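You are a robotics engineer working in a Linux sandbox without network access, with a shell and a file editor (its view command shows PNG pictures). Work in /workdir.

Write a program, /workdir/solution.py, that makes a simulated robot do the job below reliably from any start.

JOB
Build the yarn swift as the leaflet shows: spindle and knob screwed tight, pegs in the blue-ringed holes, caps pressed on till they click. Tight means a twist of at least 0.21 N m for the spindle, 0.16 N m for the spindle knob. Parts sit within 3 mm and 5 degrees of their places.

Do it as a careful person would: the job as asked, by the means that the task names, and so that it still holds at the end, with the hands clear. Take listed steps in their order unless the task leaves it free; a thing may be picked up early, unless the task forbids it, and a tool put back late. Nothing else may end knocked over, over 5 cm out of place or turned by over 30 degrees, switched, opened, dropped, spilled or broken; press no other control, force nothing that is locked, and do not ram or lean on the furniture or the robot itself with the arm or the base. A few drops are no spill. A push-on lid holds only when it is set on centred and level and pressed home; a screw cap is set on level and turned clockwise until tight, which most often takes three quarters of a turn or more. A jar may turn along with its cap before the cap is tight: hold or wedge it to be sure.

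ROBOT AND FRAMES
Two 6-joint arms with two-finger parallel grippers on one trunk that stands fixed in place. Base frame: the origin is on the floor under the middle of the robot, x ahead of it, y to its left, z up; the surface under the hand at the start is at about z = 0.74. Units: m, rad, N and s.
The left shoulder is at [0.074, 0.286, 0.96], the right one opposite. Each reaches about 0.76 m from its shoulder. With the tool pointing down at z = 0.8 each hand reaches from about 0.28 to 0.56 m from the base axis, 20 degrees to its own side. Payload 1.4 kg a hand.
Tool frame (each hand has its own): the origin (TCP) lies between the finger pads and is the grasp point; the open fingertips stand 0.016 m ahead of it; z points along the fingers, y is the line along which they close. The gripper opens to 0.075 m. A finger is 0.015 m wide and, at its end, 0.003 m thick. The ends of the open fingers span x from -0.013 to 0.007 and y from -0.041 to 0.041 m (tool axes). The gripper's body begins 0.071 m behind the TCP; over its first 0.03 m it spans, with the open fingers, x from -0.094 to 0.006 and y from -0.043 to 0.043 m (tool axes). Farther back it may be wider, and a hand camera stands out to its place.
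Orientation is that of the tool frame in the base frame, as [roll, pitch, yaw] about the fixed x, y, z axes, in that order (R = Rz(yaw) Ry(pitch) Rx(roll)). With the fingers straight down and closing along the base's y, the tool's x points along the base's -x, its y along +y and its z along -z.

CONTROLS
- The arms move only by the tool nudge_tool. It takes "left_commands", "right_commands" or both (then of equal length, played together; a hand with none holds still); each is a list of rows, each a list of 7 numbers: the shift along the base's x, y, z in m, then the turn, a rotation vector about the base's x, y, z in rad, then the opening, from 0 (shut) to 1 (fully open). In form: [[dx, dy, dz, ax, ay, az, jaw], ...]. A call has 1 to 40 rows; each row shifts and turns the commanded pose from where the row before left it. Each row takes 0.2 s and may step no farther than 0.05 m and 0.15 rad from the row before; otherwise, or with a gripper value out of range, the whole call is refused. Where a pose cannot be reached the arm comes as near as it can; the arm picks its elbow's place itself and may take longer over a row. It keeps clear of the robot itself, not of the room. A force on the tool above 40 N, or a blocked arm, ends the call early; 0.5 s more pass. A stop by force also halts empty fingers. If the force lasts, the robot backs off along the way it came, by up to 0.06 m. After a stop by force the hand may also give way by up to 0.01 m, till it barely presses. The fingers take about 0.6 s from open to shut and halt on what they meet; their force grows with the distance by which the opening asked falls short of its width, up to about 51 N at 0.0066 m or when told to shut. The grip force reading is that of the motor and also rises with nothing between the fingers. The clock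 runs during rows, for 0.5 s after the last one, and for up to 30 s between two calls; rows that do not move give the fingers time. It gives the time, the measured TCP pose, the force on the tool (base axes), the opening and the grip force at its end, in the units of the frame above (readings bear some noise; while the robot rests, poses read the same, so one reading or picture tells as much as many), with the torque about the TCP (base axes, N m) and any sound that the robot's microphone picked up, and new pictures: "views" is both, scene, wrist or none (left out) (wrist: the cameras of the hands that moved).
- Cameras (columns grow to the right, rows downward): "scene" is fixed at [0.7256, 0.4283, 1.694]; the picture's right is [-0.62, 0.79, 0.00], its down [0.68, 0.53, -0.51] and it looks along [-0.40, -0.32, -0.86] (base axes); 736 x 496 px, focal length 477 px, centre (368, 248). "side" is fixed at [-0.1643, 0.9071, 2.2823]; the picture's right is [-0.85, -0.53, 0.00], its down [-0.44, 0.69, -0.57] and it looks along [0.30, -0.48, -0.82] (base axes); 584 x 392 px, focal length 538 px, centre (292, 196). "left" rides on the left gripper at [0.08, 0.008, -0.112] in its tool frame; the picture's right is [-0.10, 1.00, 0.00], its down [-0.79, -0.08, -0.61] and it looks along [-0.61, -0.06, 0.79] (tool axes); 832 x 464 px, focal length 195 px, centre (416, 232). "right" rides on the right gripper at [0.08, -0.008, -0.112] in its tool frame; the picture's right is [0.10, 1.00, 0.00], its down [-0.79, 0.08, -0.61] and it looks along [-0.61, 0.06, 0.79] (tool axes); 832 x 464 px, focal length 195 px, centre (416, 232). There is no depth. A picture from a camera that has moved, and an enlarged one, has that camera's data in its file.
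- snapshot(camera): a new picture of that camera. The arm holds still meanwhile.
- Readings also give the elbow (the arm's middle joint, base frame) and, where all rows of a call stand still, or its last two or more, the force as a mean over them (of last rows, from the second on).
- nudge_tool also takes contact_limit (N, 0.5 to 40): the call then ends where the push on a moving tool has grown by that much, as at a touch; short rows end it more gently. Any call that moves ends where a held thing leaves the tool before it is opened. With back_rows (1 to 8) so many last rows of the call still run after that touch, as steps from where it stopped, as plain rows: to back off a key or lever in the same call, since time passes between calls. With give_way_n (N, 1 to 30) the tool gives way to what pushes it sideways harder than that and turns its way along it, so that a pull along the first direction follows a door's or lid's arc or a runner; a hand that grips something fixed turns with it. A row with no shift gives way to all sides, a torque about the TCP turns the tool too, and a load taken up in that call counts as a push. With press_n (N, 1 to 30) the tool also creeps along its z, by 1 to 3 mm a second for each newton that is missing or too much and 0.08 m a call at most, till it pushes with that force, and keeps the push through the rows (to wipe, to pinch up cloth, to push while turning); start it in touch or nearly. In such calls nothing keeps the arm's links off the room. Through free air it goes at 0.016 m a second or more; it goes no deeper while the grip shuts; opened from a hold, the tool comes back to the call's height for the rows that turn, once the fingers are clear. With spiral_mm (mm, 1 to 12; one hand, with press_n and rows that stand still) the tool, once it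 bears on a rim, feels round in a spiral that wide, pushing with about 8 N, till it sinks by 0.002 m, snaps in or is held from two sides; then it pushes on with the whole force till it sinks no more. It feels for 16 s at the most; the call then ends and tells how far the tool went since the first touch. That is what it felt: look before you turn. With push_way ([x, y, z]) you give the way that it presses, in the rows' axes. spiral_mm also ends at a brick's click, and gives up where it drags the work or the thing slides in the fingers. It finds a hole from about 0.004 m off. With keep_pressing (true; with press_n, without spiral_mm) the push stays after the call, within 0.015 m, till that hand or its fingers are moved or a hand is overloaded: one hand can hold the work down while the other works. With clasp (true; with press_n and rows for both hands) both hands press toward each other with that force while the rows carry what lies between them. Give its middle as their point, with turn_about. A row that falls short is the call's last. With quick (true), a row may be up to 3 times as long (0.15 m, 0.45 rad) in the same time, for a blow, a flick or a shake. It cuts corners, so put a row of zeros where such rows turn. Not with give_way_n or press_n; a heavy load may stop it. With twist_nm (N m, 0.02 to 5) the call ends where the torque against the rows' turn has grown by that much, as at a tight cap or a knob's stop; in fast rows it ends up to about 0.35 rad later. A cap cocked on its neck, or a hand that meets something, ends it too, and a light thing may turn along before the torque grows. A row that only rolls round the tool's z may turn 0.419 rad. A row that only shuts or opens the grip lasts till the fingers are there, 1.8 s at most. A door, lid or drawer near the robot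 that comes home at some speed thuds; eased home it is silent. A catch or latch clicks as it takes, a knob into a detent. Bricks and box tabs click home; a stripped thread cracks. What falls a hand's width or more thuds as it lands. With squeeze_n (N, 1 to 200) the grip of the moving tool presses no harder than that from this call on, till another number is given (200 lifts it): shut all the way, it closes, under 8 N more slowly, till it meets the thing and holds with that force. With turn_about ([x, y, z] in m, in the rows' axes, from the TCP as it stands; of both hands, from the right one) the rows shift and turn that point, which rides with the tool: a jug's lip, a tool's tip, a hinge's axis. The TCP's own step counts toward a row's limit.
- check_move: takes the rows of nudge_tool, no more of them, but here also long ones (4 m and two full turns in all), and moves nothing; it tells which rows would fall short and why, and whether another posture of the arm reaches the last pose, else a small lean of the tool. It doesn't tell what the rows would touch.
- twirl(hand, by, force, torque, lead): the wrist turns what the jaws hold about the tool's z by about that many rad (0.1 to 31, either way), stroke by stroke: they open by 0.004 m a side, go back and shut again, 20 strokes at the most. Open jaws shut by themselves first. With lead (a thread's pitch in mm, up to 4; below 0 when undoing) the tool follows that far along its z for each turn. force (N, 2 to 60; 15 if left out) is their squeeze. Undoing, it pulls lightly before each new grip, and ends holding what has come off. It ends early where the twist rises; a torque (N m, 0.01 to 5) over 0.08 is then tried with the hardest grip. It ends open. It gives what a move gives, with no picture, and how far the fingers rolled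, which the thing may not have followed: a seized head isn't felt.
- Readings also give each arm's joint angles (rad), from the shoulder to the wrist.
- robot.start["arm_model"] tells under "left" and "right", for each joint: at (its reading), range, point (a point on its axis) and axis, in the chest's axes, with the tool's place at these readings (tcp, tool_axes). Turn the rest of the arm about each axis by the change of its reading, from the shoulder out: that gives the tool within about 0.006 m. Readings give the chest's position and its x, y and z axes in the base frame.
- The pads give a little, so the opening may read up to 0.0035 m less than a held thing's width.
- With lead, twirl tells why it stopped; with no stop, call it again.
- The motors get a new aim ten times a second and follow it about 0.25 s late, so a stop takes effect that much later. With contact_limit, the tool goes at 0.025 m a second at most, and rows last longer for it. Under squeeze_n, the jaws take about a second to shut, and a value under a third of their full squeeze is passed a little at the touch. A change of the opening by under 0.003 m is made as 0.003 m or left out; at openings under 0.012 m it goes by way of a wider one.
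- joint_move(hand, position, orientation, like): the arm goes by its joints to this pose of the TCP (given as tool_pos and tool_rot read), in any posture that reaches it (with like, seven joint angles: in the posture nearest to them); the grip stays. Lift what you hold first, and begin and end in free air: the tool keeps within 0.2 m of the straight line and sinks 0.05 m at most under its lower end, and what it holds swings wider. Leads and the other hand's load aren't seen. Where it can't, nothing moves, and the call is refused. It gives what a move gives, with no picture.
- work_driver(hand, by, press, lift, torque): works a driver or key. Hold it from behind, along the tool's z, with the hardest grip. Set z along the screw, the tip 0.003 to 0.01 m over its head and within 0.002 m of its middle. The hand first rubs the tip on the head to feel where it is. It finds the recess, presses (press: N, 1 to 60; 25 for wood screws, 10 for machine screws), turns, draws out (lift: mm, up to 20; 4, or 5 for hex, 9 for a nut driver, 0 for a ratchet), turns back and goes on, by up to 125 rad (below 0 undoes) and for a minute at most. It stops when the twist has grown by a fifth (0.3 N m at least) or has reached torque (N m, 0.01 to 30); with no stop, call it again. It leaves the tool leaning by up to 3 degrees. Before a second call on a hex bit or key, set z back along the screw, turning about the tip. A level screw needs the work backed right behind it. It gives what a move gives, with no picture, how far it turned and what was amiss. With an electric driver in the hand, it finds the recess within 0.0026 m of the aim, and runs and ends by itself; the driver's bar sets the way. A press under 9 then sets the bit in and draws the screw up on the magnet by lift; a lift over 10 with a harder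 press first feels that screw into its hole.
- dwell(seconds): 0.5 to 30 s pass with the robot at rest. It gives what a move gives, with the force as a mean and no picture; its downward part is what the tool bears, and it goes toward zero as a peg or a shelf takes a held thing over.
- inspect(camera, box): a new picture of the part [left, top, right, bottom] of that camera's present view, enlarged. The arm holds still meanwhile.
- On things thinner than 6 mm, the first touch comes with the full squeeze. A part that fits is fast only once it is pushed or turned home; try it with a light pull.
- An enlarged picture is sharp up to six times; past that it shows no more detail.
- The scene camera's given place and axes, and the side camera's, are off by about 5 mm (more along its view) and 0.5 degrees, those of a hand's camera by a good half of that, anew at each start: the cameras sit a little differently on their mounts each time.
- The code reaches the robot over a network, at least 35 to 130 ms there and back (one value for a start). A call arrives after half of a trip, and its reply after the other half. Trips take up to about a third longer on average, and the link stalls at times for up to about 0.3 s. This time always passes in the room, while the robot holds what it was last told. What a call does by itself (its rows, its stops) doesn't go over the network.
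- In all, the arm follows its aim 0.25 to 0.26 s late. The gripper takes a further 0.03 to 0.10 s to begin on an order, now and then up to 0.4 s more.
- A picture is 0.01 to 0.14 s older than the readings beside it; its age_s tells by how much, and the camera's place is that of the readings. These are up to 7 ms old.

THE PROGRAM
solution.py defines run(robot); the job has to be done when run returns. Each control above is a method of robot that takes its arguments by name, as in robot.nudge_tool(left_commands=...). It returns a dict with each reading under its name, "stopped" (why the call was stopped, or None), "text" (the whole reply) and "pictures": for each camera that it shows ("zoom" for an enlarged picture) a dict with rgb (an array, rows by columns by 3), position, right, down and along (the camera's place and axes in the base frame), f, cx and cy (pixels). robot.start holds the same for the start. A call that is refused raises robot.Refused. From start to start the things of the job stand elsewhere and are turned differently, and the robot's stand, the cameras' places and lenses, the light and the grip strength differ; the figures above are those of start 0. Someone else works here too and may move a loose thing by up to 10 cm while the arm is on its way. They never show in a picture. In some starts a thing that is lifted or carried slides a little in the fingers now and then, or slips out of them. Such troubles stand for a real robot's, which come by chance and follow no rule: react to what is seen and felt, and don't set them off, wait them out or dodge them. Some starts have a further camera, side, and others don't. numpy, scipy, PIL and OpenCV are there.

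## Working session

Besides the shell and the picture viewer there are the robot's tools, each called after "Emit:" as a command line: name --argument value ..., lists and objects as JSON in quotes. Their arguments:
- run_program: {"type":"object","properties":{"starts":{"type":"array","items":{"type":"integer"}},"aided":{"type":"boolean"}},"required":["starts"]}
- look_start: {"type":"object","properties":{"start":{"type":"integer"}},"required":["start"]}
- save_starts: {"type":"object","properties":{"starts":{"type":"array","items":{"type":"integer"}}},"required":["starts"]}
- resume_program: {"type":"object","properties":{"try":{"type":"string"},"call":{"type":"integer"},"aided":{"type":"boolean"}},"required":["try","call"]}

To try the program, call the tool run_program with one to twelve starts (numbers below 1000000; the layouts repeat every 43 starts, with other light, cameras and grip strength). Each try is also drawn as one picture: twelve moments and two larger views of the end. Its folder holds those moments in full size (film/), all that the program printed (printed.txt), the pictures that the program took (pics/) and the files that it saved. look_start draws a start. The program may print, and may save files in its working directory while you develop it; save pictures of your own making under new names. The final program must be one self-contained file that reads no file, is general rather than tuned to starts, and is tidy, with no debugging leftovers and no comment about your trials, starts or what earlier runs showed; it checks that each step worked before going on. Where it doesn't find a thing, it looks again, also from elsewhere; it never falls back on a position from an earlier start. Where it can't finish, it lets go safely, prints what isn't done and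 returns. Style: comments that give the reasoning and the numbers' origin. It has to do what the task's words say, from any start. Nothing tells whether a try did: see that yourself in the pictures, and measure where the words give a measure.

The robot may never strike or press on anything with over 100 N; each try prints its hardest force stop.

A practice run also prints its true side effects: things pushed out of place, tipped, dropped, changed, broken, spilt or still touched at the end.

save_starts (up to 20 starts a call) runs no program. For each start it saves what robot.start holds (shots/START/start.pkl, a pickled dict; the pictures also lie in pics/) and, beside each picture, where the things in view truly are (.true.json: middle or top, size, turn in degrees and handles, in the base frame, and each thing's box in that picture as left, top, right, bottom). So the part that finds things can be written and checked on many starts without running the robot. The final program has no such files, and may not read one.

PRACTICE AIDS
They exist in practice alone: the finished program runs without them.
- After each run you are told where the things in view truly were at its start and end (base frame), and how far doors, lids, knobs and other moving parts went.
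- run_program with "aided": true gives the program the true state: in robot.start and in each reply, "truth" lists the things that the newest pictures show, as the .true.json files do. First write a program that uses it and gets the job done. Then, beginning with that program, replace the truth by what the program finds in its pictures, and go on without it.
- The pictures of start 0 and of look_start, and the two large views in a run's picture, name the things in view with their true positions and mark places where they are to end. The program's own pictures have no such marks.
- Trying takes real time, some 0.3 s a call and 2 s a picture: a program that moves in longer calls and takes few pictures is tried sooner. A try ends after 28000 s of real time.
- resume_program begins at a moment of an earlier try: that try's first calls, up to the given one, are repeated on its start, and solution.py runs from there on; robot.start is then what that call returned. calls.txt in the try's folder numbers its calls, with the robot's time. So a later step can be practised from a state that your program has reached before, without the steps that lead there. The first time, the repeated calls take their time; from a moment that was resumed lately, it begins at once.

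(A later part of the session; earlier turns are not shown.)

Emit:
run_program --starts '[1,6,7,8]'

```text
start 1: the program ran to its end; ended at 1224 s after 818 calls; force stops 0; side effects: sw peg3 is still touched; picture: runs/027_start1/film.png
truly, at the start (base frame, m): pale swift foot middle [0.515, 0.04, 0.759], turned -90.0 degrees; dark swift foot middle [0.52, 0.375, 0.768], turned 0.0 degrees; nylon bush middle [0.372, -0.186, 0.752], turned 0.0 degrees; pale swift arm middle [0.52, 0.447, 0.766], turned 0.0 degrees; dark swift arm middle [0.52, 0.303, 0.766], turned 0.0 degrees; skein peg middle [0.59, -0.22, 0.808], turned -90.0 degrees; skein peg middle [0.59, -0.27, 0.808], turned -90.0 degrees; skein peg middle [0.59, -0.32, 0.808], turned -90.0 degrees; skein peg middle [0.59, -0.37, 0.808], turned -90.0 degrees; spindle middle [0.444, -0.422, 0.752], turned 100.0 degrees; spindle knob middle [0.375, -0.443, 0.751], turned -171.0 degrees; peg cap middle [0.465, -0.278, 0.758], turned 30.0 degrees; peg cap middle [0.538, -0.284, 0.758], turned -61.0 degrees; peg cap middle [0.543, -0.406, 0.755], turned 133.0 degrees; peg cap middle [0.397, -0.271, 0.758], turned -2.0 degrees; peg rack middle [0.48, -0.295, 0.752], turned -90.0 degrees
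truly, at the end (base frame, m): pale swift foot middle [0.422, -0.017, 0.759], turned -44.0 degrees; dark swift foot middle [0.422, -0.017, 0.752], turned 47.0 degrees; pale swift arm middle [0.422, -0.017, 0.804], turned -1.0 degrees; dark swift arm middle [0.421, -0.017, 0.804], turned -90.0 degrees; skein peg middle [0.589, -0.22, 0.808], turned -90.0 degrees; skein peg middle [0.589, -0.27, 0.808], turned -90.0 degrees; skein peg middle [0.571, -0.02, 0.858], turned -33.0 degrees; skein peg middle [0.59, -0.37, 0.977], turned -90.0 degrees; spindle middle [0.422, -0.017, 0.795], turned -81.0 degrees; spindle knob middle [0.422, -0.017, 0.826], turned -112.0 degrees; peg cap middle [0.464, -0.278, 0.758], turned 30.0 degrees; peg cap middle [0.537, -0.284, 0.758], turned -61.0 degrees; peg cap middle [0.542, -0.406, 0.755], turned 135.0 degrees; peg cap middle [0.396, -0.271, 0.758], turned -2.0 degrees; peg rack middle [0.479, -0.295, 0.752], turned -90.0 degrees; bar rest middle [0.52, 0.375, 0.748], turned -90.0 degrees
8] peg 1.00/63 in hand (0.1 -0.1 0.3 | 0.2 0.0 -0.3) miss (-0.2 -1.0 1.8 | -0.4 0.6 0.0)
15:(-1.6 -0.8 15.5) 12:(-2.0 -1.2 13.5) 9:(-1.1 -0.7 10.6) 1:(-1.5 -0.8 2.6) 0:(-1.1 -0.6 2.8) [109] peg 1.00/53 in hand (0.0 0.2 -0.6 | 0.5 0.1 -0.3) LEFT 12.2
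[110] peg 1.00/60 pale arm 0.69/300 in hand (0.0 -0.2 0.4 | 0.0 0.0 -0.3) miss (-2.5 -2.0 0.4 | -0.4 0.3 0.0)
[111] peg 1.00/64 in hand (0.0 -0.0 0.1 | 0.1 0.0 -0.3) miss (1.3 0.7 2.4 | -0.1 0.1 0.0)
15:(-1.5 -0.1 16.2) 12:(-0.9 0.3 15.0) 9:(-0.8 0.2 11.3) 1:(-0.3 -2.3 1.8) 0:(-0.2 -4.2 -1.9) [112] peg 1.00/43 in hand (0.2 -0.7 0.5 | 0.1 0.0 -0.2) LEFT 3.1
[113]  SEATED? peg (1.5 -0.8 -0.9 | -0.7 -0.5 -0.0)
== step8_0 call 803 t 1203 cpu 157
plan peg 4.4 stops 0 [('r', 52, 30, 0.5), ('r', 52, 30, 0.8)]
AMISS (0.9 -2.0 8.1 | -0.0 -0.9 0.1)
examine peg 0.93 (2.1 -0.5 -2.6 | 0.1 1.0 0.0) tilt 1
[114] examine peg 0.94 (2.0 0.2 0.7 | -0.0 -0.6 -0.0) tilt 0
[115] at grip (0.2 -0.0 0.4 | -0.1 -0.0 0.1) width 14.6
AMISS (-1.8 1.3 -7.8 | 0.1 0.6 0.1)
[116] peg 0.94/81 in hand (0.0 0.2 -1.1 | -3.4 -0.2 -0.2) Starting the step anew: no grip brings the peg to its place
== step8_1 call 815 t 1214 cpu 162
Starting the step anew: no place to set the peg down
== step8_2 call 816 t 1220 cpu 163
Starting the step anew: no place to set the peg down
== step8_3 call 817 t 1222 cpu 164
Starting the step anew: no place to set the peg down
== step8_4 call 818 t 1224 cpu 165
Starting the step anew: no place to set the peg down
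== step8_5 call 818 t 1224 cpu 166
Starting the step anew: no place to set the peg down
== step8_6 call 818 t 1224 cpu 167
Starting the step anew: no place to set the peg down
== step8_7 call 818 t 1224 cpu 168
Starting the step anew: no place to set the peg down
== step8_8 call 818 t 1224 cpu 170
Starting the step anew: no place to set the peg down
== step8_9 call 818 t 1224 cpu 171
Starting the step anew: no place to set the peg down
== step8_10 call 818 t 1224 cpu 172
Starting the step anew: no place to set the peg down
== step8_11 call 818 t 1224 cpu 173
Starting the step anew: no place to set the peg down
== step8_12 call 818 t 1224 cpu 174
Starting the step anew: no place to set the peg down
== step8_13 call 818 t 1224 cpu 175
Starting the step anew: no place to set the peg down
== step8_14 call 818 t 1224 cpu 176
Starting the step anew: no place to set the peg down
== step8_15 call 818 t 1224 cpu 177
CRASH Trouble('fifteen tries failed') build:2040 < go:2150 < guarded:2144
== crash call 818 t 1224 cpu 177

start 6: the program ran to its end; ended at 1889 s after 1787 calls; force stops 0; side effects: sw peg3 is still touched; picture: runs/027_start6/film.png
truly, at the start (base frame, m): pale swift foot middle [0.415, 0.04, 0.759], turned -90.0 degrees; dark swift foot middle [0.42, 0.375, 0.768], turned 0.0 degrees; nylon bush middle [0.246, -0.267, 0.754], turned -72.0 degrees; pale swift arm middle [0.452, 0.504, 0.757], turned 4.0 degrees; dark swift arm middle [0.42, 0.303, 0.766], turned 0.0 degrees; skein peg middle [0.49, -0.22, 0.808], turned -90.0 degrees; skein peg middle [0.49, -0.27, 0.808], turned -90.0 degrees; skein peg middle [0.49, -0.32, 0.808], turned -90.0 degrees; skein peg middle [0.49, -0.37, 0.808], turned -90.0 degrees; spindle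 middle [0.295, -0.386, 0.76], turned 19.0 degrees; spindle knob middle [0.373, -0.426, 0.751], turned 64.0 degrees; peg cap middle [0.42, -0.225, 0.758], turned -90.0 degrees; peg cap middle [0.42, -0.29, 0.758], turned -90.0 degrees; peg cap middle [0.521, -0.419, 0.75], turned -116.0 degrees; peg cap middle [0.342, -0.288, 0.758], turned -88.0 degrees; bar rest middle [0.42, 0.375, 0.748], turned -90.0 degrees
truly, at the end (base frame, m): pale swift foot middle [0.376, -0.014, 0.759], turned 7.0 degrees; dark swift foot middle [0.376, -0.014, 0.752], turned -82.0 degrees; nylon bush middle [0.375, -0.014, 0.788], turned -116.0 degrees; pale swift arm middle [0.375, -0.014, 0.804], turned -135.0 degrees; dark swift arm middle [0.375, -0.014, 0.804], turned -44.0 degrees; skein peg middle [0.363, 0.266, 0.748], turned -89.0 degrees; skein peg middle [0.49, -0.27, 0.808], turned -90.0 degrees; skein peg middle [0.49, -0.32, 0.808], turned -90.0 degrees; skein peg middle [0.479, 0.005, 0.946], turned -83.0 degrees; spindle middle [0.376, -0.014, 0.795], turned -110.0 degrees; spindle knob middle [0.376, -0.014, 0.826], turned -145.0 degrees; peg cap middle [0.42, -0.225, 0.758], turned -90.0 degrees; peg cap middle [0.42, -0.29, 0.758], turned -90.0 degrees; peg cap middle [0.521, -0.419, 0.75], turned -116.0 degrees; peg cap middle [0.342, -0.288, 0.758], turned -87.0 degrees; yarn swift leaflet middle [0.799, -0.024, 0.873], turned -109.0 degrees
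2) 1:(0.7 -3.1 1.7) 0:(-0.0 -2.5 1.5) [343] peg 0.91/45 pale arm 0.27/275 dark arm 0.55/110 [344] peg 0.69/99 pale foot 0.51/0 pale arm 0.10/0 dark arm 0.10/151 in hand (1.2 -0.0 -0.0 | 0.3 0.0 0.1) LEFT 0.6
[345] pale foot 0.70/0 pale arm 0.06/125 dark arm 0.07/165 peg 0.05/123 [346] pale arm 0.03/6 dark arm 0.02/55 SEATED? peg (2.1 -1.1 6.6 | -0.5 -0.7 -0.0)
== step7_0 call 1747 t 1802 cpu 306
plan peg 4.4 stops 0 [('r', 52, 31, 0.5), ('r', 52, 30, 0.9)]
AMISS (2.0 -0.2 8.2 | -0.4 -0.7 0.1)
examine peg 0.26 (-59.7 -0.8 62.4 | -16.3 85.4 -18.3) tilt 86
[347] LOST peg
== step7_1 call 1750 t 1812 cpu 307
seek peg
peg 0.44
peg 0.83
== step7_2 call 1769 t 1860 cpu 318
plan peg 4.3 stops 0 [('r', 16, 30, 0.4), ('r', 16, 30, 0.9)]
examine peg 0.93 (3.5 -0.1 -3.6 | 0.2 0.6 -0.0) tilt 1
[348] examine peg 0.92 (-0.9 0.5 -1.1 | -0.2 3.0 0.0) tilt 4
[349] at grip (0.4 0.4 -0.8 | 0.0 0.1 -0.0) width 14.5
[350] peg 0.91/114 in hand (-0.1 2.5 -2.1 | -2.3 -0.4 -0.7) plan peg 1.0 stops 0 [('r', 0, 27, 1.0)]
== hover1782 call 1782 t 1882 cpu 320
[351] peg 0.83/120 pale foot 0.01/69 pale arm 0.02/182 dark arm 0.02/303 [352] peg 0.85/120 in hand (0.1 -0.2 -0.3 | -0.6 -0.2 -0.5) miss (2.2 -85.2 17.0 | 0.8 -0.9 -0.0)
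== step7_3 call 1784 t 1882 cpu 325
[353] peg 0.87/137 in hand (0.2 1.3 0.3 | -2.4 -0.3 -0.3) Starting the step anew: no grip brings the peg to its place
== step7_4 call 1787 t 1889 cpu 329
Starting the step anew: no place to set the peg down
== step7_5 call 1787 t 1889 cpu 330
Starting the step anew: no place to set the peg down
== step7_6 call 1787 t 1889 cpu 330
Starting the step anew: no place to set the peg down
== step7_7 call 1787 t 1889 cpu 331
Starting the step anew: no place to set the peg down
== step7_8 call 1787 t 1889 cpu 332
Starting the step anew: no place to set the peg down
== step7_9 call 1787 t 1889 cpu 333
Starting the step anew: no place to set the peg down
== step7_10 call 1787 t 1889 cpu 334
Starting the step anew: no place to set the peg down
== step7_11 call 1787 t 1889 cpu 335
Starting the step anew: no place to set the peg down
== step7_12 call 1787 t 1889 cpu 336
Starting the step anew: no place to set the peg down
== step7_13 call 1787 t 1889 cpu 337
Starting the step anew: no place to set the peg down
== step7_14 call 1787 t 1889 cpu 337
Starting the step anew: no place to set the peg down
== step7_15 call 1787 t 1889 cpu 338
CRASH Trouble('fifteen tries failed') build:2040 < go:2150 < guarded:2144
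== crash call 1787 t 1889 cpu 338

start 7: the program ran to its end; ended at 2224 s after 1400 calls; force stops 0; side effects: sw peg2 is still touched; picture: runs/027_start7/film.png
truly, at the start (base frame, m): pale swift foot middle [0.485, 0.032, 0.759], turned 178.0 degrees; dark swift foot middle [0.47, 0.375, 0.768], turned 0.0 degrees; nylon bush middle [0.291, -0.243, 0.754], turned 155.0 degrees; pale swift arm middle [0.47, 0.447, 0.766], turned 0.0 degrees; dark swift arm middle [0.47, 0.303, 0.766], turned 0.0 degrees; skein peg middle [0.54, -0.22, 0.808], turned -90.0 degrees; skein peg middle [0.54, -0.27, 0.808], turned -90.0 degrees; skein peg middle [0.54, -0.32, 0.808], turned -90.0 degrees; skein peg middle [0.54, -0.37, 0.808], turned -90.0 degrees; spindle middle [0.42, -0.313, 0.76], turned -5.0 degrees; spindle knob middle [0.349, -0.416, 0.758], turned 4.0 degrees; peg cap middle [0.47, -0.225, 0.758], turned -90.0 degrees; peg cap middle [0.49, -0.29, 0.758], turned 176.0 degrees; peg cap middle [0.582, -0.355, 0.754], turned 8.0 degrees; peg cap middle [0.405, -0.265, 0.758], turned -90.0 degrees; bar rest middle [0.47, 0.375, 0.748], turned -90.0 degrees
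truly, at the end (base frame, m): pale swift foot middle [0.388, -0.002, 0.759], turned -157.0 degrees; dark swift foot middle [0.388, -0.003, 0.752], turned -67.0 degrees; nylon bush middle [0.388, -0.003, 0.788], turned 147.0 degrees; pale swift arm middle [0.388, -0.002, 0.804], turned -112.0 degrees; dark swift arm middle [0.388, -0.002, 0.804], turned -22.0 degrees; skein peg middle [0.444, 0.137, 0.858], turned -19.0 degrees; skein peg middle [0.526, -0.059, 0.858], turned -69.0 degrees; skein peg middle [0.09, 0.038, 0.148], turned -144.0 degrees; skein peg middle [0.249, 0.053, 0.858], turned -6.0 degrees; spindle middle [0.388, -0.002, 0.795], turned 74.0 degrees; spindle knob middle [0.388, -0.002, 0.826], turned 171.0 degrees; peg cap middle [0.469, -0.225, 0.758], turned -90.0 degrees; peg cap middle [0.489, -0.29, 0.758], turned 176.0 degrees; peg cap middle [0.582, -0.355, 0.754], turned 8.0 degrees; peg cap middle [0.404, -0.265, 0.758], turned -90.0 degrees; bar rest middle [0.47, 0.375, 0.748], turned -90.0 degrees
 peg 0.94 (1.9 0.4 -1.7 | 0.1 -0.2 -0.1) tilt 0
[212] examine peg 0.90 (-1.9 0.3 -0.7 | 0.0 2.6 -0.0) tilt 2
[213] at grip (-0.1 1.3 -4.6 | 0.2 0.2 0.1) width 14.4
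[214] peg 0.85/68 in hand (0.6 1.0 -1.4 | -0.5 -0.2 -0.2) plan peg 0.3 stops 0 [('r', 0, 14, 0.3)]
== hover1293 call 1293 t 1957 cpu 343
[215] peg 0.90/78 in hand (0.5 1.3 -0.1 | -1.7 -0.2 -0.1) miss (0.8 2.4 15.4 | 2.3 -0.5 -0.0)
[216] peg 0.77/81 in hand (0.6 0.1 -0.4 | -0.1 -0.1 -0.1) miss (0.2 -3.0 -0.7 | -0.5 0.1 0.0)
[217] peg 0.91/80 in hand (0.6 -0.1 0.3 | 0.2 -0.1 -0.1) miss (2.1 3.3 0.6 | 0.2 -0.1 0.0)
[218] peg 0.79/81 in hand (0.6 0.0 -0.0 | 0.1 -0.1 -0.1) miss (-0.4 -0.7 -3.1 | -0.3 0.2 0.0)
[219] peg 0.79/81 in hand (0.6 0.2 -0.3 | -0.2 -0.1 -0.1) miss (-0.7 -1.4 -1.1 | -0.1 0.2 -0.0)
15:(0.1 -0.4 14.1) 12:(0.8 1.3 13.6) 9:(-0.1 0.2 9.3) 1:(-1.6 -2.1 -1.9) 0:(-1.3 -2.3 -2.1) [220] peg 0.78/74 in hand (0.6 0.7 -0.2 | -0.8 -0.1 -0.1) LEFT 0.9
[221]  SEATED? peg (0.3 -1.2 0.9 | -0.0 -0.1 0.0)
== step10_0 call 1320 t 1976 cpu 348
plan peg 14.7 stops 20 [('l', 64, 15, 2.3), ('l', np.int64(64), 0, 1.2), ('l', 13, 30, 4.0), ('l', 13, 60, 1.3)]
examine peg 0.44 (-31.4 9.7 -0.8 | 1.3 -0.5 -34.2) tilt 86
[222] LOST peg
== step10_1 call 1324 t 1990 cpu 351
seek peg




Starting the step anew: the peg wasn't found
== step10_2 call 1385 t 2190 cpu 386
seek peg
peg 1.00
== step10_3 call 1388 t 2190 cpu 388
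Starting the step anew: no grip brings the peg to its place
== step10_4 call 1388 t 2190 cpu 391
Starting the step anew: no grip brings the peg to its place
== step10_5 call 1388 t 2190 cpu 394
seek peg
peg 1.00
== step10_6 call 1391 t 2190 cpu 396
Starting the step anew: no grip brings the peg to its place
== step10_7 call 1391 t 2190 cpu 398
Starting the step anew: no grip brings the peg to its place
== step10_8 call 1391 t 2190 cpu 401
seek peg
peg 1.00
== step10_9 call 1394 t 2190 cpu 403
Starting the step anew: no grip brings the peg to its place
== step10_10 call 1394 t 2190 cpu 406
Starting the step anew: no grip brings the peg to its place
== step10_11 call 1394 t 2190 cpu 409
seek peg
peg 0.88
== step10_12 call 1397 t 2190 cpu 412
Starting the step anew: no grip brings the peg to its place
== step10_13 call 1397 t 2190 cpu 415
Starting the step anew: no grip brings the peg to its place
== step10_14 call 1397 t 2190 cpu 417
seek peg
peg 1.00
== step10_15 call 1400 t 2190 cpu 420
CRASH Trouble('fifteen tries failed') build:2040 < go:2150 < guarded:2144
== crash call 1400 t 2190 cpu 420

start 8: the program ran to its end; ended at 1084 s after 786 calls; force stops 0; side effects: sw peg3 is still touched; picture: runs/027_start8/film.png
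truly, at the start (base frame, m): pale swift foot middle [0.351, 0.142, 0.759], turned 8.0 degrees; dark swift foot middle [0.37, 0.475, 0.768], turned 0.0 degrees; nylon bush middle [0.211, -0.177, 0.754], turned 162.0 degrees; pale swift arm middle [0.425, 0.621, 0.759], turned -154.0 degrees; dark swift arm middle [0.37, 0.403, 0.766], turned 0.0 degrees; skein peg middle [0.44, -0.12, 0.808], turned -90.0 degrees; skein peg middle [0.44, -0.17, 0.808], turned -90.0 degrees; skein peg middle [0.44, -0.22, 0.808], turned -90.0 degrees; skein peg middle [0.44, -0.27, 0.808], turned -90.0 degrees; spindle middle [0.339, -0.277, 0.759], turned -48.0 degrees; spindle knob middle [0.221, -0.304, 0.755], turned 31.0 degrees; peg cap middle [0.37, -0.125, 0.758], turned -90.0 degrees; peg cap middle [0.481, -0.19, 0.754], turned 80.0 degrees; peg cap middle [0.362, -0.334, 0.75], turned -48.0 degrees; peg cap middle [0.324, -0.179, 0.758], turned 163.0 degrees; bar rest middle [0.37, 0.475, 0.748], turned -90.0 degrees
truly, at the end (base frame, m): pale swift foot middle [0.365, 0.081, 0.759], turned -95.0 degrees; dark swift foot middle [0.365, 0.081, 0.752], turned -4.0 degrees; pale swift arm middle [0.364, 0.082, 0.804], turned 131.0 degrees; dark swift arm middle [0.364, 0.082, 0.804], turned 41.0 degrees; skein peg middle [0.44, -0.12, 0.808], turned -90.0 degrees; skein peg middle [0.44, -0.17, 0.808], turned -90.0 degrees; skein peg middle [0.44, -0.22, 0.808], turned -90.0 degrees; skein peg middle [0.475, 0.174, 0.963], turned -85.0 degrees; spindle knob middle [0.365, 0.081, 0.826], turned 173.0 degrees; peg cap middle [0.37, -0.125, 0.758], turned -90.0 degrees; peg cap middle [0.481, -0.19, 0.754], turned 80.0 degrees; peg cap middle [0.362, -0.334, 0.75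], turned -48.0 degrees; peg cap middle [0.324, -0.179, 0.758], turned 163.0 degrees; yarn swift leaflet middle [0.704, 0.031, 0.873], turned -96.0 degrees; bar rest middle [0.37, 0.475, 0.748], turned -90.0 degrees; peg rack middle [0.33, -0.195, 0.752], turned -90.0 degrees
4 -2.1 | 0.2 -0.2 -0.0)
AMISS (0.6 1.7 9.7 | 0.9 -0.8 -0.1)
[112] peg 0.85/93 in hand (0.5 0.1 0.5 | -0.3 -0.0 0.1) miss (2.4 3.1 11.2 | 1.0 -1.2 -0.0)
[113] peg 0.80/93 in hand (0.5 0.0 -0.5 | 0.3 0.0 -0.0) miss (0.3 0.6 4.2 | -0.2 -0.2 0.0)
[114] peg 0.72/93 in hand (0.5 0.2 -0.6 | 0.3 0.0 0.2) miss (-2.2 -1.3 -4.3 | -0.4 0.8 0.0)
[115] peg 0.81/83 in hand (0.5 -0.1 0.2 | 0.2 0.0 0.1) miss (-0.4 -0.7 -5.1 | -0.3 0.8 0.0)
15:(-1.0 -3.1 10.8) 12:(-1.2 -3.1 8.6) 9:(-0.4 -1.9 7.8) 1:(0.9 -1.6 0.6) 0:(0.4 -1.0 0.4) [116] peg 0.77/69 in hand (0.4 0.1 0.0 | 0.1 -0.0 -0.1) LEFT 5.6
[117] peg 0.78/94 in hand (0.4 -0.1 0.0 | 0.3 0.0 0.0) miss (-0.4 4.0 -0.1 | -0.0 0.5 0.0)
[118] peg 0.73/79 in hand (0.4 0.4 -0.9 | 0.5 0.0 0.0) miss (-4.0 -1.1 -5.6 | -0.8 0.9 0.0)
[119] peg 0.77/93 in hand (0.4 0.0 0.7 | -0.5 -0.0 0.1) miss (0.1 0.4 -0.4 | 0.2 -0.1 -0.0)
15:(-1.7 -3.7 13.0) 12:(-1.3 -2.1 13.9) 9:(-2.1 -2.4 6.4) 1:(-2.2 -3.2 4.2) 0:(-2.3 -2.9 4.7) [120] peg 0.76/80 in hand (0.5 -0.1 -0.3 | 0.4 0.0 0.0) LEFT 12.6
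== step7_1 call 782 t 1078 cpu 152
[121] peg 0.97/70 in hand (0.4 0.4 2.7 | -3.7 -0.3 -0.0) Starting the step anew: no grip brings the peg to its place
== step7_2 call 785 t 1079 cpu 156
AMISS (-0.8 -0.0 10.0 | 0.6 -0.6 0.1)
Starting the step anew: no place to set the peg down
== step7_3 call 786 t 1084 cpu 157
Starting the step anew: no place to set the peg down
== step7_4 call 786 t 1084 cpu 159
Starting the step anew: no place to set the peg down
== step7_5 call 786 t 1084 cpu 160
Starting the step anew: no place to set the peg down
== step7_6 call 786 t 1084 cpu 161
Starting the step anew: no place to set the peg down
== step7_7 call 786 t 1084 cpu 162
Starting the step anew: no place to set the peg down
== step7_8 call 786 t 1084 cpu 163
Starting the step anew: no place to set the peg down
== step7_9 call 786 t 1084 cpu 164
Starting the step anew: no place to set the peg down
== step7_10 call 786 t 1084 cpu 165
Starting the step anew: no place to set the peg down
== step7_11 call 786 t 1084 cpu 166
Starting the step anew: no place to set the peg down
== step7_12 call 786 t 1084 cpu 167
Starting the step anew: no place to set the peg down
== step7_13 call 786 t 1084 cpu 168
Starting the step anew: no place to set the peg down
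== step7_14 call 786 t 1084 cpu 169
Starting the step anew: no place to set the peg down
== step7_15 call 786 t 1084 cpu 170
CRASH Trouble('fifteen tries failed') build:2040 < go:2150 < guarded:2144
== crash call 786 t 1084 cpu 170
```

```bash
cd /workdir && awk '/== step7_0/{p=1} p' runs/027_start1/printed.txt | head -70 | cut -c1-260
```

```text
== step7_0 call 696 t 1115 cpu 144
plan peg 4.6 stops 0 [('r', 14, 45, 0.8), ('r', 14, 45, 0.9)]
examine peg 0.92 (5.3 0.5 -1.7 | 0.1 -0.8 -0.1) tilt 1
[92] examine peg 0.93 (-0.8 0.1 0.7 | -0.1 1.4 -0.0) tilt 1
[93] at grip (0.2 0.5 0.2 | -0.1 -0.0 -0.1) width 14.6
[94] peg 0.96/113 in hand (-0.3 0.0 -0.8 | -2.4 -0.2 -0.4) plan peg 0.9 stops 0 [('r', 0, 43, 0.9)]
AMISS (1.1 4.8 6.8 | 0.7 -0.6 0.6)
== hover709 call 709 t 1130 cpu 146
[95] peg 0.98/100 in hand (-0.3 -0.8 0.8 | -0.6 -0.1 -0.3) miss (3.5 4.9 18.3 | 1.0 -1.6 0.0)
[96] peg 0.95/66 in hand (-0.2 -0.0 -0.8 | 1.2 0.0 -0.2) miss (-2.1 0.6 1.7 | -0.7 1.2 -0.0)
AMISS (-0.0 -0.2 -9.5 | -0.3 0.5 0.2)
[97] peg 0.95/55 in hand (-0.1 -0.1 -0.6 | 1.3 0.1 -0.2) miss (-1.5 -0.9 -5.8 | -1.1 -0.2 0.0)
[98] peg 0.96/53 in hand (-0.0 -0.4 0.4 | 0.8 0.0 -0.1) miss (-0.0 -1.0 -6.4 | -0.6 2.2 0.0)
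[99] peg 0.97/59 in hand (-0.1 0.1 -0.7 | 1.1 0.0 -0.3) miss (1.1 -4.1 -0.4 | -0.9 1.3 -0.0)
15:(-2.1 -0.1 14.6) 12:(-3.7 -1.4 11.8) 9:(-2.7 -0.9 9.0) 1:(-3.0 -1.5 3.3) 0:(-2.6 -1.2 3.0) [100] peg 0.98/53 in hand (0.0 -0.1 -0.1 | 0.7 0.0 -0.2) LEFT 12.1
[101] peg 0.98/55 in hand (0.0 -0.3 0.6 | 0.3 -0.0 -0.2) miss (-2.3 -2.3 -1.8 | -0.9 1.4 0.0)
[102] peg 1.00/60 in hand (-0.0 0.2 -0.9 | 1.2 0.1 -0.2) miss (-0.4 -0.6 1.5 | -0.8 1.1 0.0)
15:(-5.0 -2.0 10.7) 12:(-1.2 -0.3 13.3) 9:(-1.7 -0.9 10.2) 1:(-2.8 -1.8 3.1) 0:(-2.6 -1.5 2.8) [103] peg 1.00/53 in hand (0.1 -0.1 -0.2 | 0.6 0.0 -0.2) LEFT 11.9
[104] peg 1.00/61 in hand (-0.0 0.2 -0.3 | 0.6 0.0 -0.3) miss (-1.5 -1.1 2.0 | -0.7 1.1 0.0)
15:(-0.8 -0.4 16.6) 12:(-1.3 -0.6 13.8) 9:(-1.1 -0.6 12.5) 1:(0.5 -0.8 3.3) 0:(0.4 -0.5 3.0) [105] peg 1.00/53 in hand (0.0 0.1 -0.6 | 0.7 0.1 -0.3) LEFT 11.5
[106] peg 0.98/61 in hand (-0.0 -0.1 0.4 | 0.0 -0.0 -0.4) miss (-1.9 0.4 -0.5 | -0.6 1.0 0.0)
15:(-0.7 -0.1 17.0) 12:(-0.3 0.2 15.5) 9:(-1.6 -0.6 11.9) 1:(-1.8 -1.1 3.2) 0:(-1.6 -0.9 3.2) [107] peg 0.98/55 in hand (0.0 0.1 -0.5 | 0.5 0.1 -0.3) LEFT 12.0
[108] peg 1.00/63 in hand (0.1 -0.1 0.3 | 0.2 0.0 -0.3) miss (-0.2 -1.0 1.8 | -0.4 0.6 0.0)
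15:(-1.6 -0.8 15.5) 12:(-2.0 -1.2 13.5) 9:(-1.1 -0.7 10.6) 1:(-1.5 -0.8 2.6) 0:(-1.1 -0.6 2.8) [109] peg 1.00/53 in hand (0.0 0.2 -0.6 | 0.5 0.1 -0.3) LEFT 12.2
[110] peg 1.00/60 pale arm 0.69/300 in hand (0.0 -0.2 0.4 | 0.0 0.0 -0.3) miss (-2.5 -2.0 0.4 | -0.4 0.3 0.0)
[111] peg 1.00/64 in hand (0.0 -0.0 0.1 | 0.1 0.0 -0.3) miss (1.3 0.7 2.4 | -0.1 0.1 0.0)
15:(-1.5 -0.1 16.2) 12:(-0.9 0.3 15.0) 9:(-0.8 0.2 11.3) 1:(-0.3 -2.3 1.8) 0:(-0.2 -4.2 -1.9) [112] peg 1.00/43 in hand (0.2 -0.7 0.5 | 0.1 0.0 -0.2) LEFT 3.1
[113]  SEATED? peg (1.5 -0.8 -0.9 | -0.7 -0.5 -0.0)
== step8_0 call 803 t 1203 cpu 157
plan peg 4.4 stops 0 [('r', 52, 30, 0.5), ('r', 52, 30, 0.8)]
AMISS (0.9 -2.0 8.1 | -0.0 -0.9 0.1)
examine peg 0.93 (2.1 -0.5 -2.6 | 0.1 1.0 0.0) tilt 1
[114] examine peg 0.94 (2.0 0.2 0.7 | -0.0 -0.6 -0.0) tilt 0
[115] at grip (0.2 -0.0 0.4 | -0.1 -0.0 0.1) width 14.6
AMISS (-1.8 1.3 -7.8 | 0.1 0.6 0.1)
[116] peg 0.94/81 in hand (0.0 0.2 -1.1 | -3.4 -0.2 -0.2) Starting the step anew: no grip brings the peg to its place
== step8_1 call 815 t 1214 cpu 162
Starting the step anew: no place to set the peg down
== step8_2 call 816 t 1220 cpu 163
Starting the step anew: no place to set the peg down
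== step8_3 call 817 t 1222 cpu 164
Starting the step anew: no place to set the peg down
== step8_4 call 818 t 1224 cpu 165
Starting the step anew: no place to set the peg down
== step8_5 call 818 t 1224 cpu 166
Starting the step anew: no place to set the peg down
== step8_6 call 818 t 1224 cpu 167
Starting the step anew: no place to set the peg down
== step8_7 call 818 t 1224 cpu 168
Starting the step anew: no place to set the peg down
== step8_8 call 818 t 1224 cpu 170
Starting the step anew: no place to set the peg down
== step8_9 call 818 t 1224 cpu 171
Starting the step anew: no place to set the peg down
== step8_10 call 818 t 1224 cpu 172
Starting the step anew: no place to set the peg down
== step8_11 call 818 t 1224 cpu 173
Starting the step anew: no place to set the peg down
== step8_12 call 818 t 1224 cpu 174
Starting the step anew: no place to set the peg down
== step8_13 call 818 t 1224 cpu 175
Starting the step anew: no place to set the peg down
== step8_14 call 818 t 1224 cpu 176
Starting the step anew: no place to set the peg down
== step8_15 call 818 t 1224 cpu 177
CRASH Trouble('fifteen tries failed') build:2040 < go:2150 < guarded:2144
== crash call 818 t 1224 cpu 177
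```

```bash
cd /workdir && awk '/== step7_0/{p=1} p' runs/027_start8/printed.txt | head -90 | cut -c1-240
```

```text
== step7_0 call 556 t 916 cpu 121
plan peg 5.0 stops 0 [('r', 50, 45, 0.9), ('r', 50, 45, 1.0)]
examine peg 0.91 (2.6 1.5 -2.3 | -1.8 2.4 -0.0) tilt 3
[69] examine peg 0.92 (-0.5 -0.7 1.2 | -1.0 1.0 -0.0) tilt 4
[70] at grip (-0.6 -0.0 -1.0 | 0.1 -0.0 -0.1) width 14.3
[71] peg 0.83/94 in hand (0.0 0.7 -0.1 | -3.0 -0.3 -0.6) plan peg 1.4 stops 0 [('r', 0, 42, 1.4)]
AMISS (-4.5 -0.0 -9.2 | -1.1 1.0 0.1)
== hover570 call 570 t 936 cpu 124
[72] peg 0.73/93 in hand (0.5 -1.7 -0.7 | 0.7 0.0 -0.1) miss (-11.7 -2.3 -0.2 | -2.6 0.9 0.0)
[73] peg 0.76/93 in hand (0.4 -0.1 0.4 | 0.0 0.0 0.2) miss (0.2 2.7 -1.9 | 0.3 -0.1 -0.0)
[74] peg 0.66/93 [75] peg 0.69/93 in hand (0.4 -0.2 1.0 | -0.6 -0.0 0.1) miss (-1.0 -1.1 -3.9 | -0.0 -0.1 -0.0)
[76] peg 0.76/93 in hand (0.4 0.2 -1.2 | 1.0 0.1 0.0) miss (0.2 -0.4 2.5 | -0.5 0.2 0.0)
15:(0.7 -2.7 10.8) 12:(1.3 -1.2 11.2) 9:(-0.0 -0.4 7.9) 1:(1.1 -0.5 3.4) 0:(0.7 -0.0 2.8) [77] peg 0.84/80 in hand (0.5 0.2 -1.3 | 0.6 0.1 0.1) LEFT 13.0
[78] peg 0.79/92 in hand (0.4 -0.5 1.5 | -0.6 -0.0 0.0) miss (2.5 0.0 3.1 | -0.2 -0.3 0.0)
[79] peg 0.72/80 in hand (0.3 0.2 -1.0 | 0.9 0.0 -0.0) miss (-2.5 -2.5 -5.6 | -0.6 0.6 0.0)
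[80] peg 0.76/93 in hand (0.3 -0.0 0.0 | 0.2 0.0 -0.0) miss (-0.2 0.2 -2.8 | -0.6 0.9 0.0)
15:(-0.3 -3.4 10.3) 12:(-1.1 -2.1 11.0) 9:(2.5 -2.0 11.9) 1:(0.7 -1.0 4.2) 0:(0.8 -0.8 4.5) [81] peg 0.86/81 in hand (0.5 0.1 -0.1 | 0.3 0.0 0.1) LEFT 12.7
[82] peg 0.80/93 in hand (0.4 -0.0 1.2 | -1.1 -0.1 0.0) miss (0.4 -2.8 -0.4 | 0.5 -0.2 -0.0)
AMISS (1.6 -0.3 9.8 | 0.9 -0.9 0.0)
[83] peg 0.80/94 in hand (0.4 -0.0 -0.4 | 0.2 0.0 0.0) miss (3.5 -0.5 10.6 | 0.8 -0.7 -0.0)
[84] peg 0.77/95 in hand (0.4 0.1 -0.4 | 0.3 0.0 0.1) miss (0.9 -0.9 0.1 | -0.3 0.5 0.0)
15:(-1.1 -0.9 11.4) 12:(-1.4 -1.1 7.1) 9:(-1.3 -1.6 6.4) 1:(-0.8 -1.6 2.9) 0:(-1.1 -1.2 3.1) [85] peg 0.75/81 in hand (0.4 0.2 -0.8 | 0.7 0.0 0.0) LEFT 12.7
[86] peg 0.77/94 in hand (0.3 -0.2 0.6 | -0.1 -0.0 -0.1) miss (-0.0 1.1 2.4 | -0.9 0.4 0.0)
15:(-1.0 -1.6 14.2) 12:(-1.2 -1.2 8.4) 9:(-0.9 -1.5 8.4) 1:(-0.8 -1.2 2.2) 0:(-0.7 -1.2 2.7) [87] peg 0.78/81 in hand (0.4 0.3 -1.0 | 0.8 0.0 0.0) LEFT 12.8
[88] peg 0.78/92 in hand (0.4 -0.1 -0.1 | 0.8 0.1 0.0) miss (-1.9 -4.4 3.3 | -1.7 1.7 0.0)
[89] peg 0.80/79 in hand (0.4 -0.2 0.7 | -0.3 -0.0 0.0) miss (0.6 -2.7 -5.7 | 0.0 -0.1 -0.0)
[90] peg 0.74/93 in hand (0.3 -0.2 0.5 | 0.0 -0.0 -0.1) miss (1.7 0.2 0.1 | -0.0 -0.2 -0.0)
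15:(-1.5 -2.1 12.3) 12:(-2.4 -1.7 9.1) 9:(0.4 0.7 14.0) 1:(-1.3 -0.0 3.4) 0:(-0.8 -0.2 3.7) [91] peg 0.79/78 in hand (0.4 0.3 -0.7 | 0.5 0.0 -0.0) LEFT 12.5
[92] peg 0.76/91 in hand (0.4 -0.2 1.3 | -1.1 -0.1 -0.0) miss (-2.3 -1.4 -0.7 | 0.3 -0.1 -0.0)
AMISS (0.2 -0.5 8.4 | 0.5 -0.6 -0.0)
[93] peg 0.82/94 in hand (0.4 0.1 0.1 | -0.6 -0.1 -0.0) miss (0.5 0.9 9.8 | 1.0 -1.0 -0.0)
[94] peg 0.80/94 in hand (0.4 0.2 -1.0 | 0.9 0.1 0.1) miss (-1.3 -1.1 0.4 | -0.7 0.5 0.0)
15:(-1.6 -0.6 12.6) 12:(-0.7 -1.5 9.5) 9:(-0.7 -1.3 8.3) 1:(-0.4 -0.6 2.8) 0:(-0.5 -0.4 2.2) [95] peg 0.81/80 in hand (0.4 0.1 -0.6 | 0.4 0.0 0.0) LEFT 12.6
[96] peg 0.76/92 in hand (0.4 -0.2 1.1 | -0.6 -0.0 0.0) miss (-0.2 1.1 -0.9 | -0.2 0.3 0.0)
15:(-1.4 -1.2 13.5) 12:(-0.5 -0.3 11.1) 9:(0.1 0.3 8.0) 1:(0.1 0.3 4.5) 0:(0.2 0.3 4.1) [97] peg 0.80/80 in hand (0.5 0.3 -1.1 | 0.6 0.0 0.1) LEFT 12.7
[98] peg 0.73/92 in hand (0.4 -0.2 0.7 | 0.0 0.0 0.0) miss (-0.8 -3.5 1.4 | -0.9 0.6 0.0)
[99] peg 0.77/92 in hand (0.4 0.1 -0.6 | 0.9 0.1 0.1) miss (2.2 -0.7 -0.7 | -0.5 0.4 0.0)
[100] peg 0.72/92 in hand (0.4 -0.0 0.5 | -0.5 -0.0 -0.0) miss (-0.5 -0.7 -4.3 | -0.2 0.0 0.0)
[101] peg 0.76/92 in hand (0.4 -0.1 0.2 | 0.3 0.0 -0.1) miss (0.0 0.1 0.0 | -0.3 -0.0 0.0)
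15:(-2.7 -1.4 10.1) 12:(-2.2 -1.4 11.1) 9:(-0.8 0.2 11.8) 1:(1.7 -0.7 1.6) 0:(2.4 -1.3 0.8) [102] peg 0.80/69 in hand (0.4 0.2 0.0 | -0.2 -0.0 -0.0) LEFT 7.3
[103] peg 0.75/92 in hand (0.4 -0.1 1.4 | -1.5 -0.1 0.0) miss (-1.7 2.2 -2.7 | 1.1 -1.1 -0.0)
AMISS (2.0 3.4 16.5 | 1.1 -1.0 0.2)
[104] peg 0.84/90 in hand (0.5 0.0 0.8 | -0.9 -0.1 0.1) miss (1.7 7.2 17.5 | 1.3 -2.0 -0.0)
[105] peg 0.76/94 in hand (0.4 0.2 -1.3 | 0.9 0.1 -0.0) miss (-1.7 -0.0 2.2 | -0.5 0.5 0.0)
15:(-0.1 -0.7 10.8) 12:(-0.4 -0.7 9.7) 9:(-0.4 -0.8 8.1) 1:(-0.1 -0.6 1.5) 0:(-0.0 -0.5 1.7) [106] peg 0.84/80 in hand (0.5 0.2 -0.4 | 0.3 0.0 0.1) LEFT 12.6
[107] peg 0.79/91 in hand (0.4 0.3 -0.3 | 0.3 0.0 0.1) miss (1.6 -2.1 -0.1 | -0.8 0.8 0.0)
[108] peg 0.77/79 in hand (0.4 -0.2 0.1 | 0.1 0.0 0.0) miss (1.1 -3.4 -5.5 | -0.3 0.2 0.0)
[109] peg 0.75/93 in hand (0.4 -0.1 1.2 | -1.4 -0.1 0.1) miss (1.3 0.6 -0.7 | 0.8 -0.4 -0.0)
15:(-0.1 -0.7 19.1) 12:(-1.3 -1.7 11.5) 9:(-2.2 -0.3 10.6) 1:(-1.6 -0.5 3.0) 0:(-1.5 -0.5 3.1) [110] peg 0.75/81 in hand (0.5 0.3 -1.4 | 0.8 0.0 0.1) LEFT 12.6
[111] peg 0.73/94 in hand (0.4 -0.3 1.5 | -1.3 -0.1 0.0) miss (-2.5 -2.4 -2.1 | 0.2 -0.2 -0.0)
AMISS (0.6 1.7 9.7 | 0.9 -0.8 -0.1)
[112] peg 0.85/93 in hand (0.5 0.1 0.5 | -0.3 -0.0 0.1) miss (2.4 3.1 11.2 | 1.0 -1.2 -0.0)
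[113] peg 0.80/93 in hand (0.5 0.0 -0.5 | 0.3 0.0 -0.0) miss (0.3 0.6 4.2 | -0.2 -0.2 0.0)
[114] peg 0.72/93 in hand (0.5 0.2 -0.6 | 0.3 0.0 0.2) miss (-2.2 -1.3 -4.3 | -0.4 0.8 0.0)
[115] peg 0.81/83 in hand (0.5 -0.1 0.2 | 0.2 0.0 0.1) miss (-0.4 -0.7 -5.1 | -0.3 0.8 0.0)
15:(-1.0 -3.1 10.8) 12:(-1.2 -3.1 8.6) 9:(-0.4 -1.9 7.8) 1:(0.9 -1.6 0.6) 0:(0.4 -1.0 0.4) [116] peg 0.77/69 in hand (0.4 0.1 0.0 | 0.1 -0.0 -0.1) LEFT 5.6
[117] peg 0.78/94 in hand (0.4 -0.1 0.0 | 0.3 0.0 0.0) miss (-0.4 4.0 -0.1 | -0.0 0.5 0.0)
[118] peg 0.73/79 in hand (0.4 0.4 -0.9 | 0.5 0.0 0.0) miss (-4.0 -1.1 -5.6 | -0.8 0.9 0.0)
[119] peg 0.77/93 in hand (0.4 0.0 0.7 | -0.5 -0.0 0.1) miss (0.1 0.4 -0.4 | 0.2 -0.1 -0.0)
15:(-1.7 -3.7 13.0) 12:(-1.3 -2.1 13.9) 9:(-2.1 -2.4 6.4) 1:(-2.2 -3.2 4.2) 0:(-2.3 -2.9 4.7) [120] peg 0.76/80 in hand (0.5 -0.1 -0.3 | 0.4 0.0 0.0) LEFT 12.6
== step7_1 call 782 t 1078 cpu 152
[121] peg 0.97/70 in hand (0.4 0.4 2.7 | -3.7 -0.3 -0.0) Starting the step anew: no grip brings the peg to its place
== step7_2 call 785 t 1079 cpu 156
AMISS (-0.8 -0.0 10.0 | 0.6 -0.6 0.1)
Starting the step anew: no place to set the peg down
== step7_3 call 786 t 1084 cpu 157
Starting the step anew: no place to set the peg down
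== step7_4 call 786 t 1084 cpu 159
Starting the step anew: no place to set the peg down
== step7_5 call 786 t 1084 cpu 160
Starting the step anew: no place to set the peg down
== step7_6 call 786 t 1084 cpu 161
Starting the step anew: no place to set the peg down
== step7_7 call 786 t 1084 cpu 162
Starting the step anew: no place to set the peg down
== step7_8 call 786 t 1084 cpu 163
Starting the step anew: no place to set the peg down
== step7_9 call 786 t 1084 cpu 164
Starting the step anew: no place to set the peg down
== step7_10 call 786 t 1084 cpu 165
Starting the step anew: no place to set the peg down
== step7_11 call 786 t 1084 cpu 166
Starting the step anew: no place to set the peg down
== step7_12 call 786 t 1084 cpu 167
Starting the step anew: no place to set the peg down
== step7_13 call 786 t 1084 cpu 168
Starting the step anew: no place to set the peg down
== step7_14 call 786 t 1084 cpu 169
Starting the step anew: no place to set the peg down
== step7_15 call 786 t 1084 cpu 170
```

```bash
cd /workdir && for s in 1 6 7 8; do echo "--- $s"; grep -E "^== step|LOST|anew|TIGHT|SEATED|seek|  ! " runs/027_start$s/printed.txt | sed 's/.*SEATED/SEATED/' | grep -v "no place\|no grip" | cut -c1-150 | head -60; done
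```

```text
--- 1
== step0_0 call 21 t 47 cpu 53
SEATED? dark foot (0.1 0.4 -0.5 | -0.2 0.0 0.0)
== step2_0 call 90 t 141 cpu 65
[45] spindle 0.66/299 TIGHT h -0.5 to go 0.2
== step3_0 call 327 t 594 cpu 102
SEATED? bush (-1.0 -0.7 0.8 | 0.1 -0.1 0.0)
== step4_0 call 360 t 624 cpu 107
SEATED? pale arm (-1.3 0.4 0.8 | -0.0 0.1 0.1)
== step5_0 call 409 t 674 cpu 115
SEATED? dark arm (-0.3 0.6 0.3 | 0.4 0.2 -0.4)
== step6_0 call 472 t 730 cpu 125
[91]  TIGHT h -0.7 to go -1.0
== step7_0 call 696 t 1115 cpu 144
SEATED? peg (1.5 -0.8 -0.9 | -0.7 -0.5 -0.0)
== step8_0 call 803 t 1203 cpu 157
== step8_1 call 815 t 1214 cpu 162
== step8_2 call 816 t 1220 cpu 163
== step8_3 call 817 t 1222 cpu 164
== step8_4 call 818 t 1224 cpu 165
== step8_5 call 818 t 1224 cpu 166
== step8_6 call 818 t 1224 cpu 167
== step8_7 call 818 t 1224 cpu 168
== step8_8 call 818 t 1224 cpu 170
== step8_9 call 818 t 1224 cpu 171
== step8_10 call 818 t 1224 cpu 172
== step8_11 call 818 t 1224 cpu 173
== step8_12 call 818 t 1224 cpu 174
== step8_13 call 818 t 1224 cpu 175
== step8_14 call 818 t 1224 cpu 176
== step8_15 call 818 t 1224 cpu 177
--- 6
== step0_0 call 21 t 45 cpu 62
SEATED? dark foot (-0.2 -0.6 1.8 | -1.2 0.9 -0.1)
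== step2_0 call 75 t 126 cpu 71
[33]  TIGHT h -0.7 to go 0.2
== step3_0 call 266 t 479 cpu 94
SEATED? bush (-0.5 -0.4 1.5 | 0.2 0.2 0.0)
== step4_0 call 301 t 510 cpu 99
SEATED? pale arm (0.6 0.5 0.2 | -0.3 -0.3 0.2)
== step5_0 call 339 t 551 cpu 105
SEATED? dark arm (-0.4 0.2 -0.1 | 0.6 -0.1 -0.5)
== step6_0 call 371 t 580 cpu 111
[68]  TIGHT h -0.3 to go -0.8
== step7_0 call 547 t 907 cpu 126
== step7_1 call 749 t 1051 cpu 150
== step7_2 call 950 t 1192 cpu 175
== step7_3 call 1144 t 1334 cpu 201
== step7_4 call 1346 t 1504 cpu 251
== step7_5 call 1543 t 1643 cpu 271
== step7_6 call 1722 t 1778 cpu 293
SEATED? peg (2.1 -1.1 6.6 | -0.5 -0.7 -0.0)
== step7_0 call 1747 t 1802 cpu 306
[347] LOST peg
== step7_1 call 1750 t 1812 cpu 307
seek peg
== step7_2 call 1769 t 1860 cpu 318
== step7_3 call 1784 t 1882 cpu 325
== step7_4 call 1787 t 1889 cpu 329
== step7_5 call 1787 t 1889 cpu 330
== step7_6 call 1787 t 1889 cpu 330
== step7_7 call 1787 t 1889 cpu 331
== step7_8 call 1787 t 1889 cpu 332
== step7_9 call 1787 t 1889 cpu 333
== step7_10 call 1787 t 1889 cpu 334
== step7_11 call 1787 t 1889 cpu 335
== step7_12 call 1787 t 1889 cpu 336
== step7_13 call 1787 t 1889 cpu 337
== step7_14 call 1787 t 1889 cpu 337
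== step7_15 call 1787 t 1889 cpu 338
--- 7
== step0_0 call 21 t 47 cpu 57
SEATED? dark foot (1.3 -1.5 2.6 | -0.5 -1.0 -0.1)
== step2_0 call 80 t 134 cpu 67
[18] LOST spindle
== step2_1 call 102 t 166 cpu 73
seek spindle
== step2_2 call 106 t 169 cpu 76
[25] LOST spindle
== step2_3 call 127 t 199 cpu 86
seek spindle
== step2_4 call 131 t 201 cpu 89
== step2_5 call 131 t 201 cpu 95
== step2_6 call 133 t 216 cpu 102
seek spindle
== step2_7 call 136 t 216 cpu 104
[37] LOST spindle
== step2_8 call 172 t 273 cpu 119
seek spindle
== step2_9 call 176 t 276 cpu 122
[52]  TIGHT h -0.2 to go 0.2
== step3_0 call 340 t 609 cpu 137
SEATED? bush (-0.3 0.2 1.8 | 0.2 0.2 -0.0)
== step4_0 call 381 t 652 cpu 146
SEATED? pale arm (-0.3 0.7 -0.3 | -0.4 -0.1 0.0)
== step5_0 call 416 t 695 cpu 155
SEATED? dark arm (-0.0 0.1 0.0 | 0.2 -0.0 -0.3)
== step6_0 call 450 t 730 cpu 160
[90] knob 0.55/246 TIGHT h -0.2 to go -0.8
== step7_0 call 615 t 1072 cpu 179
== step7_1 call 827 t 1244 cpu 206
SEATED? peg (-2.3 3.8 -1.1 | 0.5 1.8 -0.0)
== step7_2 call 1005 t 1389 cpu 228
SEATED? peg (-1.3 0.8 0.1 | 0.3 0.5 -0.0)
== step8_0 call 1041 t 1427 cpu 234
SEATED? peg (0.6 1.0 -0.7 | 0.3 -0.9 -0.0)
== step9_0 call 1077 t 1465 cpu 240
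SEATED? peg (2.0 3.3 1.1 | 2.3 -1.1 -0.0)
== step9_1 call 1116 t 1501 cpu 245
   ! nudge_tool 1153 None heard: thud
[210] dark arm 0.68/343 peg 0.10/147 peg 0.58/24 [211] dark arm 0.68/343 peg 0.10/147 peg 0.62/24 LOST peg
== step9_2 call 1155 t 1546 cpu 257
seek peg
Starting the step anew: the peg wasn't found
== step9_3 call 1215 t 1742 cpu 295
seek peg
== step9_4 call 1218 t 1742 cpu 298
== step9_5 call 1218 t 1742 cpu 301
== step9_6 call 1218 t 1742 cpu 304
seek peg
Starting the step anew: the peg wasn't found
== step9_7 call 1277 t 1937 cpu 339
seek peg
== step9_8 call 1280 t 1937 cpu 341
SEATED? peg (0.3 -1.2 0.9 | -0.0 -0.1 0.0)
== step10_0 call 1320 t 1976 cpu 348
[222] LOST peg
== step10_1 call 1324 t 1990 cpu 351
seek peg
Starting the step anew: the peg wasn't found
== step10_2 call 1385 t 2190 cpu 386
--- 8
== step0_0 call 21 t 45 cpu 58
SEATED? dark foot (-1.9 0.4 1.8 | 0.3 0.6 0.0)
== step2_0 call 79 t 125 cpu 69
[27]  TIGHT h -0.4 to go 0.2
== step3_0 call 242 t 453 cpu 84
SEATED? bush (0.5 -0.5 2.0 | -0.6 -0.7 0.0)
== step4_0 call 305 t 512 cpu 93
SEATED? pale arm (-0.7 0.4 0.0 | -0.1 -0.2 0.1)
== step5_0 call 351 t 559 cpu 100
SEATED? dark arm (-0.6 -0.2 1.4 | 0.0 1.1 -0.3)
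== step6_0 call 388 t 590 cpu 106
[68]  TIGHT h -0.5 to go -0.8
== step7_0 call 556 t 916 cpu 121
== step7_1 call 782 t 1078 cpu 152
== step7_2 call 785 t 1079 cpu 156
== step7_3 call 786 t 1084 cpu 157
== step7_4 call 786 t 1084 cpu 159
== step7_5 call 786 t 1084 cpu 160
== step7_6 call 786 t 1084 cpu 161
== step7_7 call 786 t 1084 cpu 162
== step7_8 call 786 t 1084 cpu 163
== step7_9 call 786 t 1084 cpu 164
== step7_10 call 786 t 1084 cpu 165
== step7_11 call 786 t 1084 cpu 166
== step7_12 call 786 t 1084 cpu 167
== step7_13 call 786 t 1084 cpu 168
== step7_14 call 786 t 1084 cpu 169
== step7_15 call 786 t 1084 cpu 170
```

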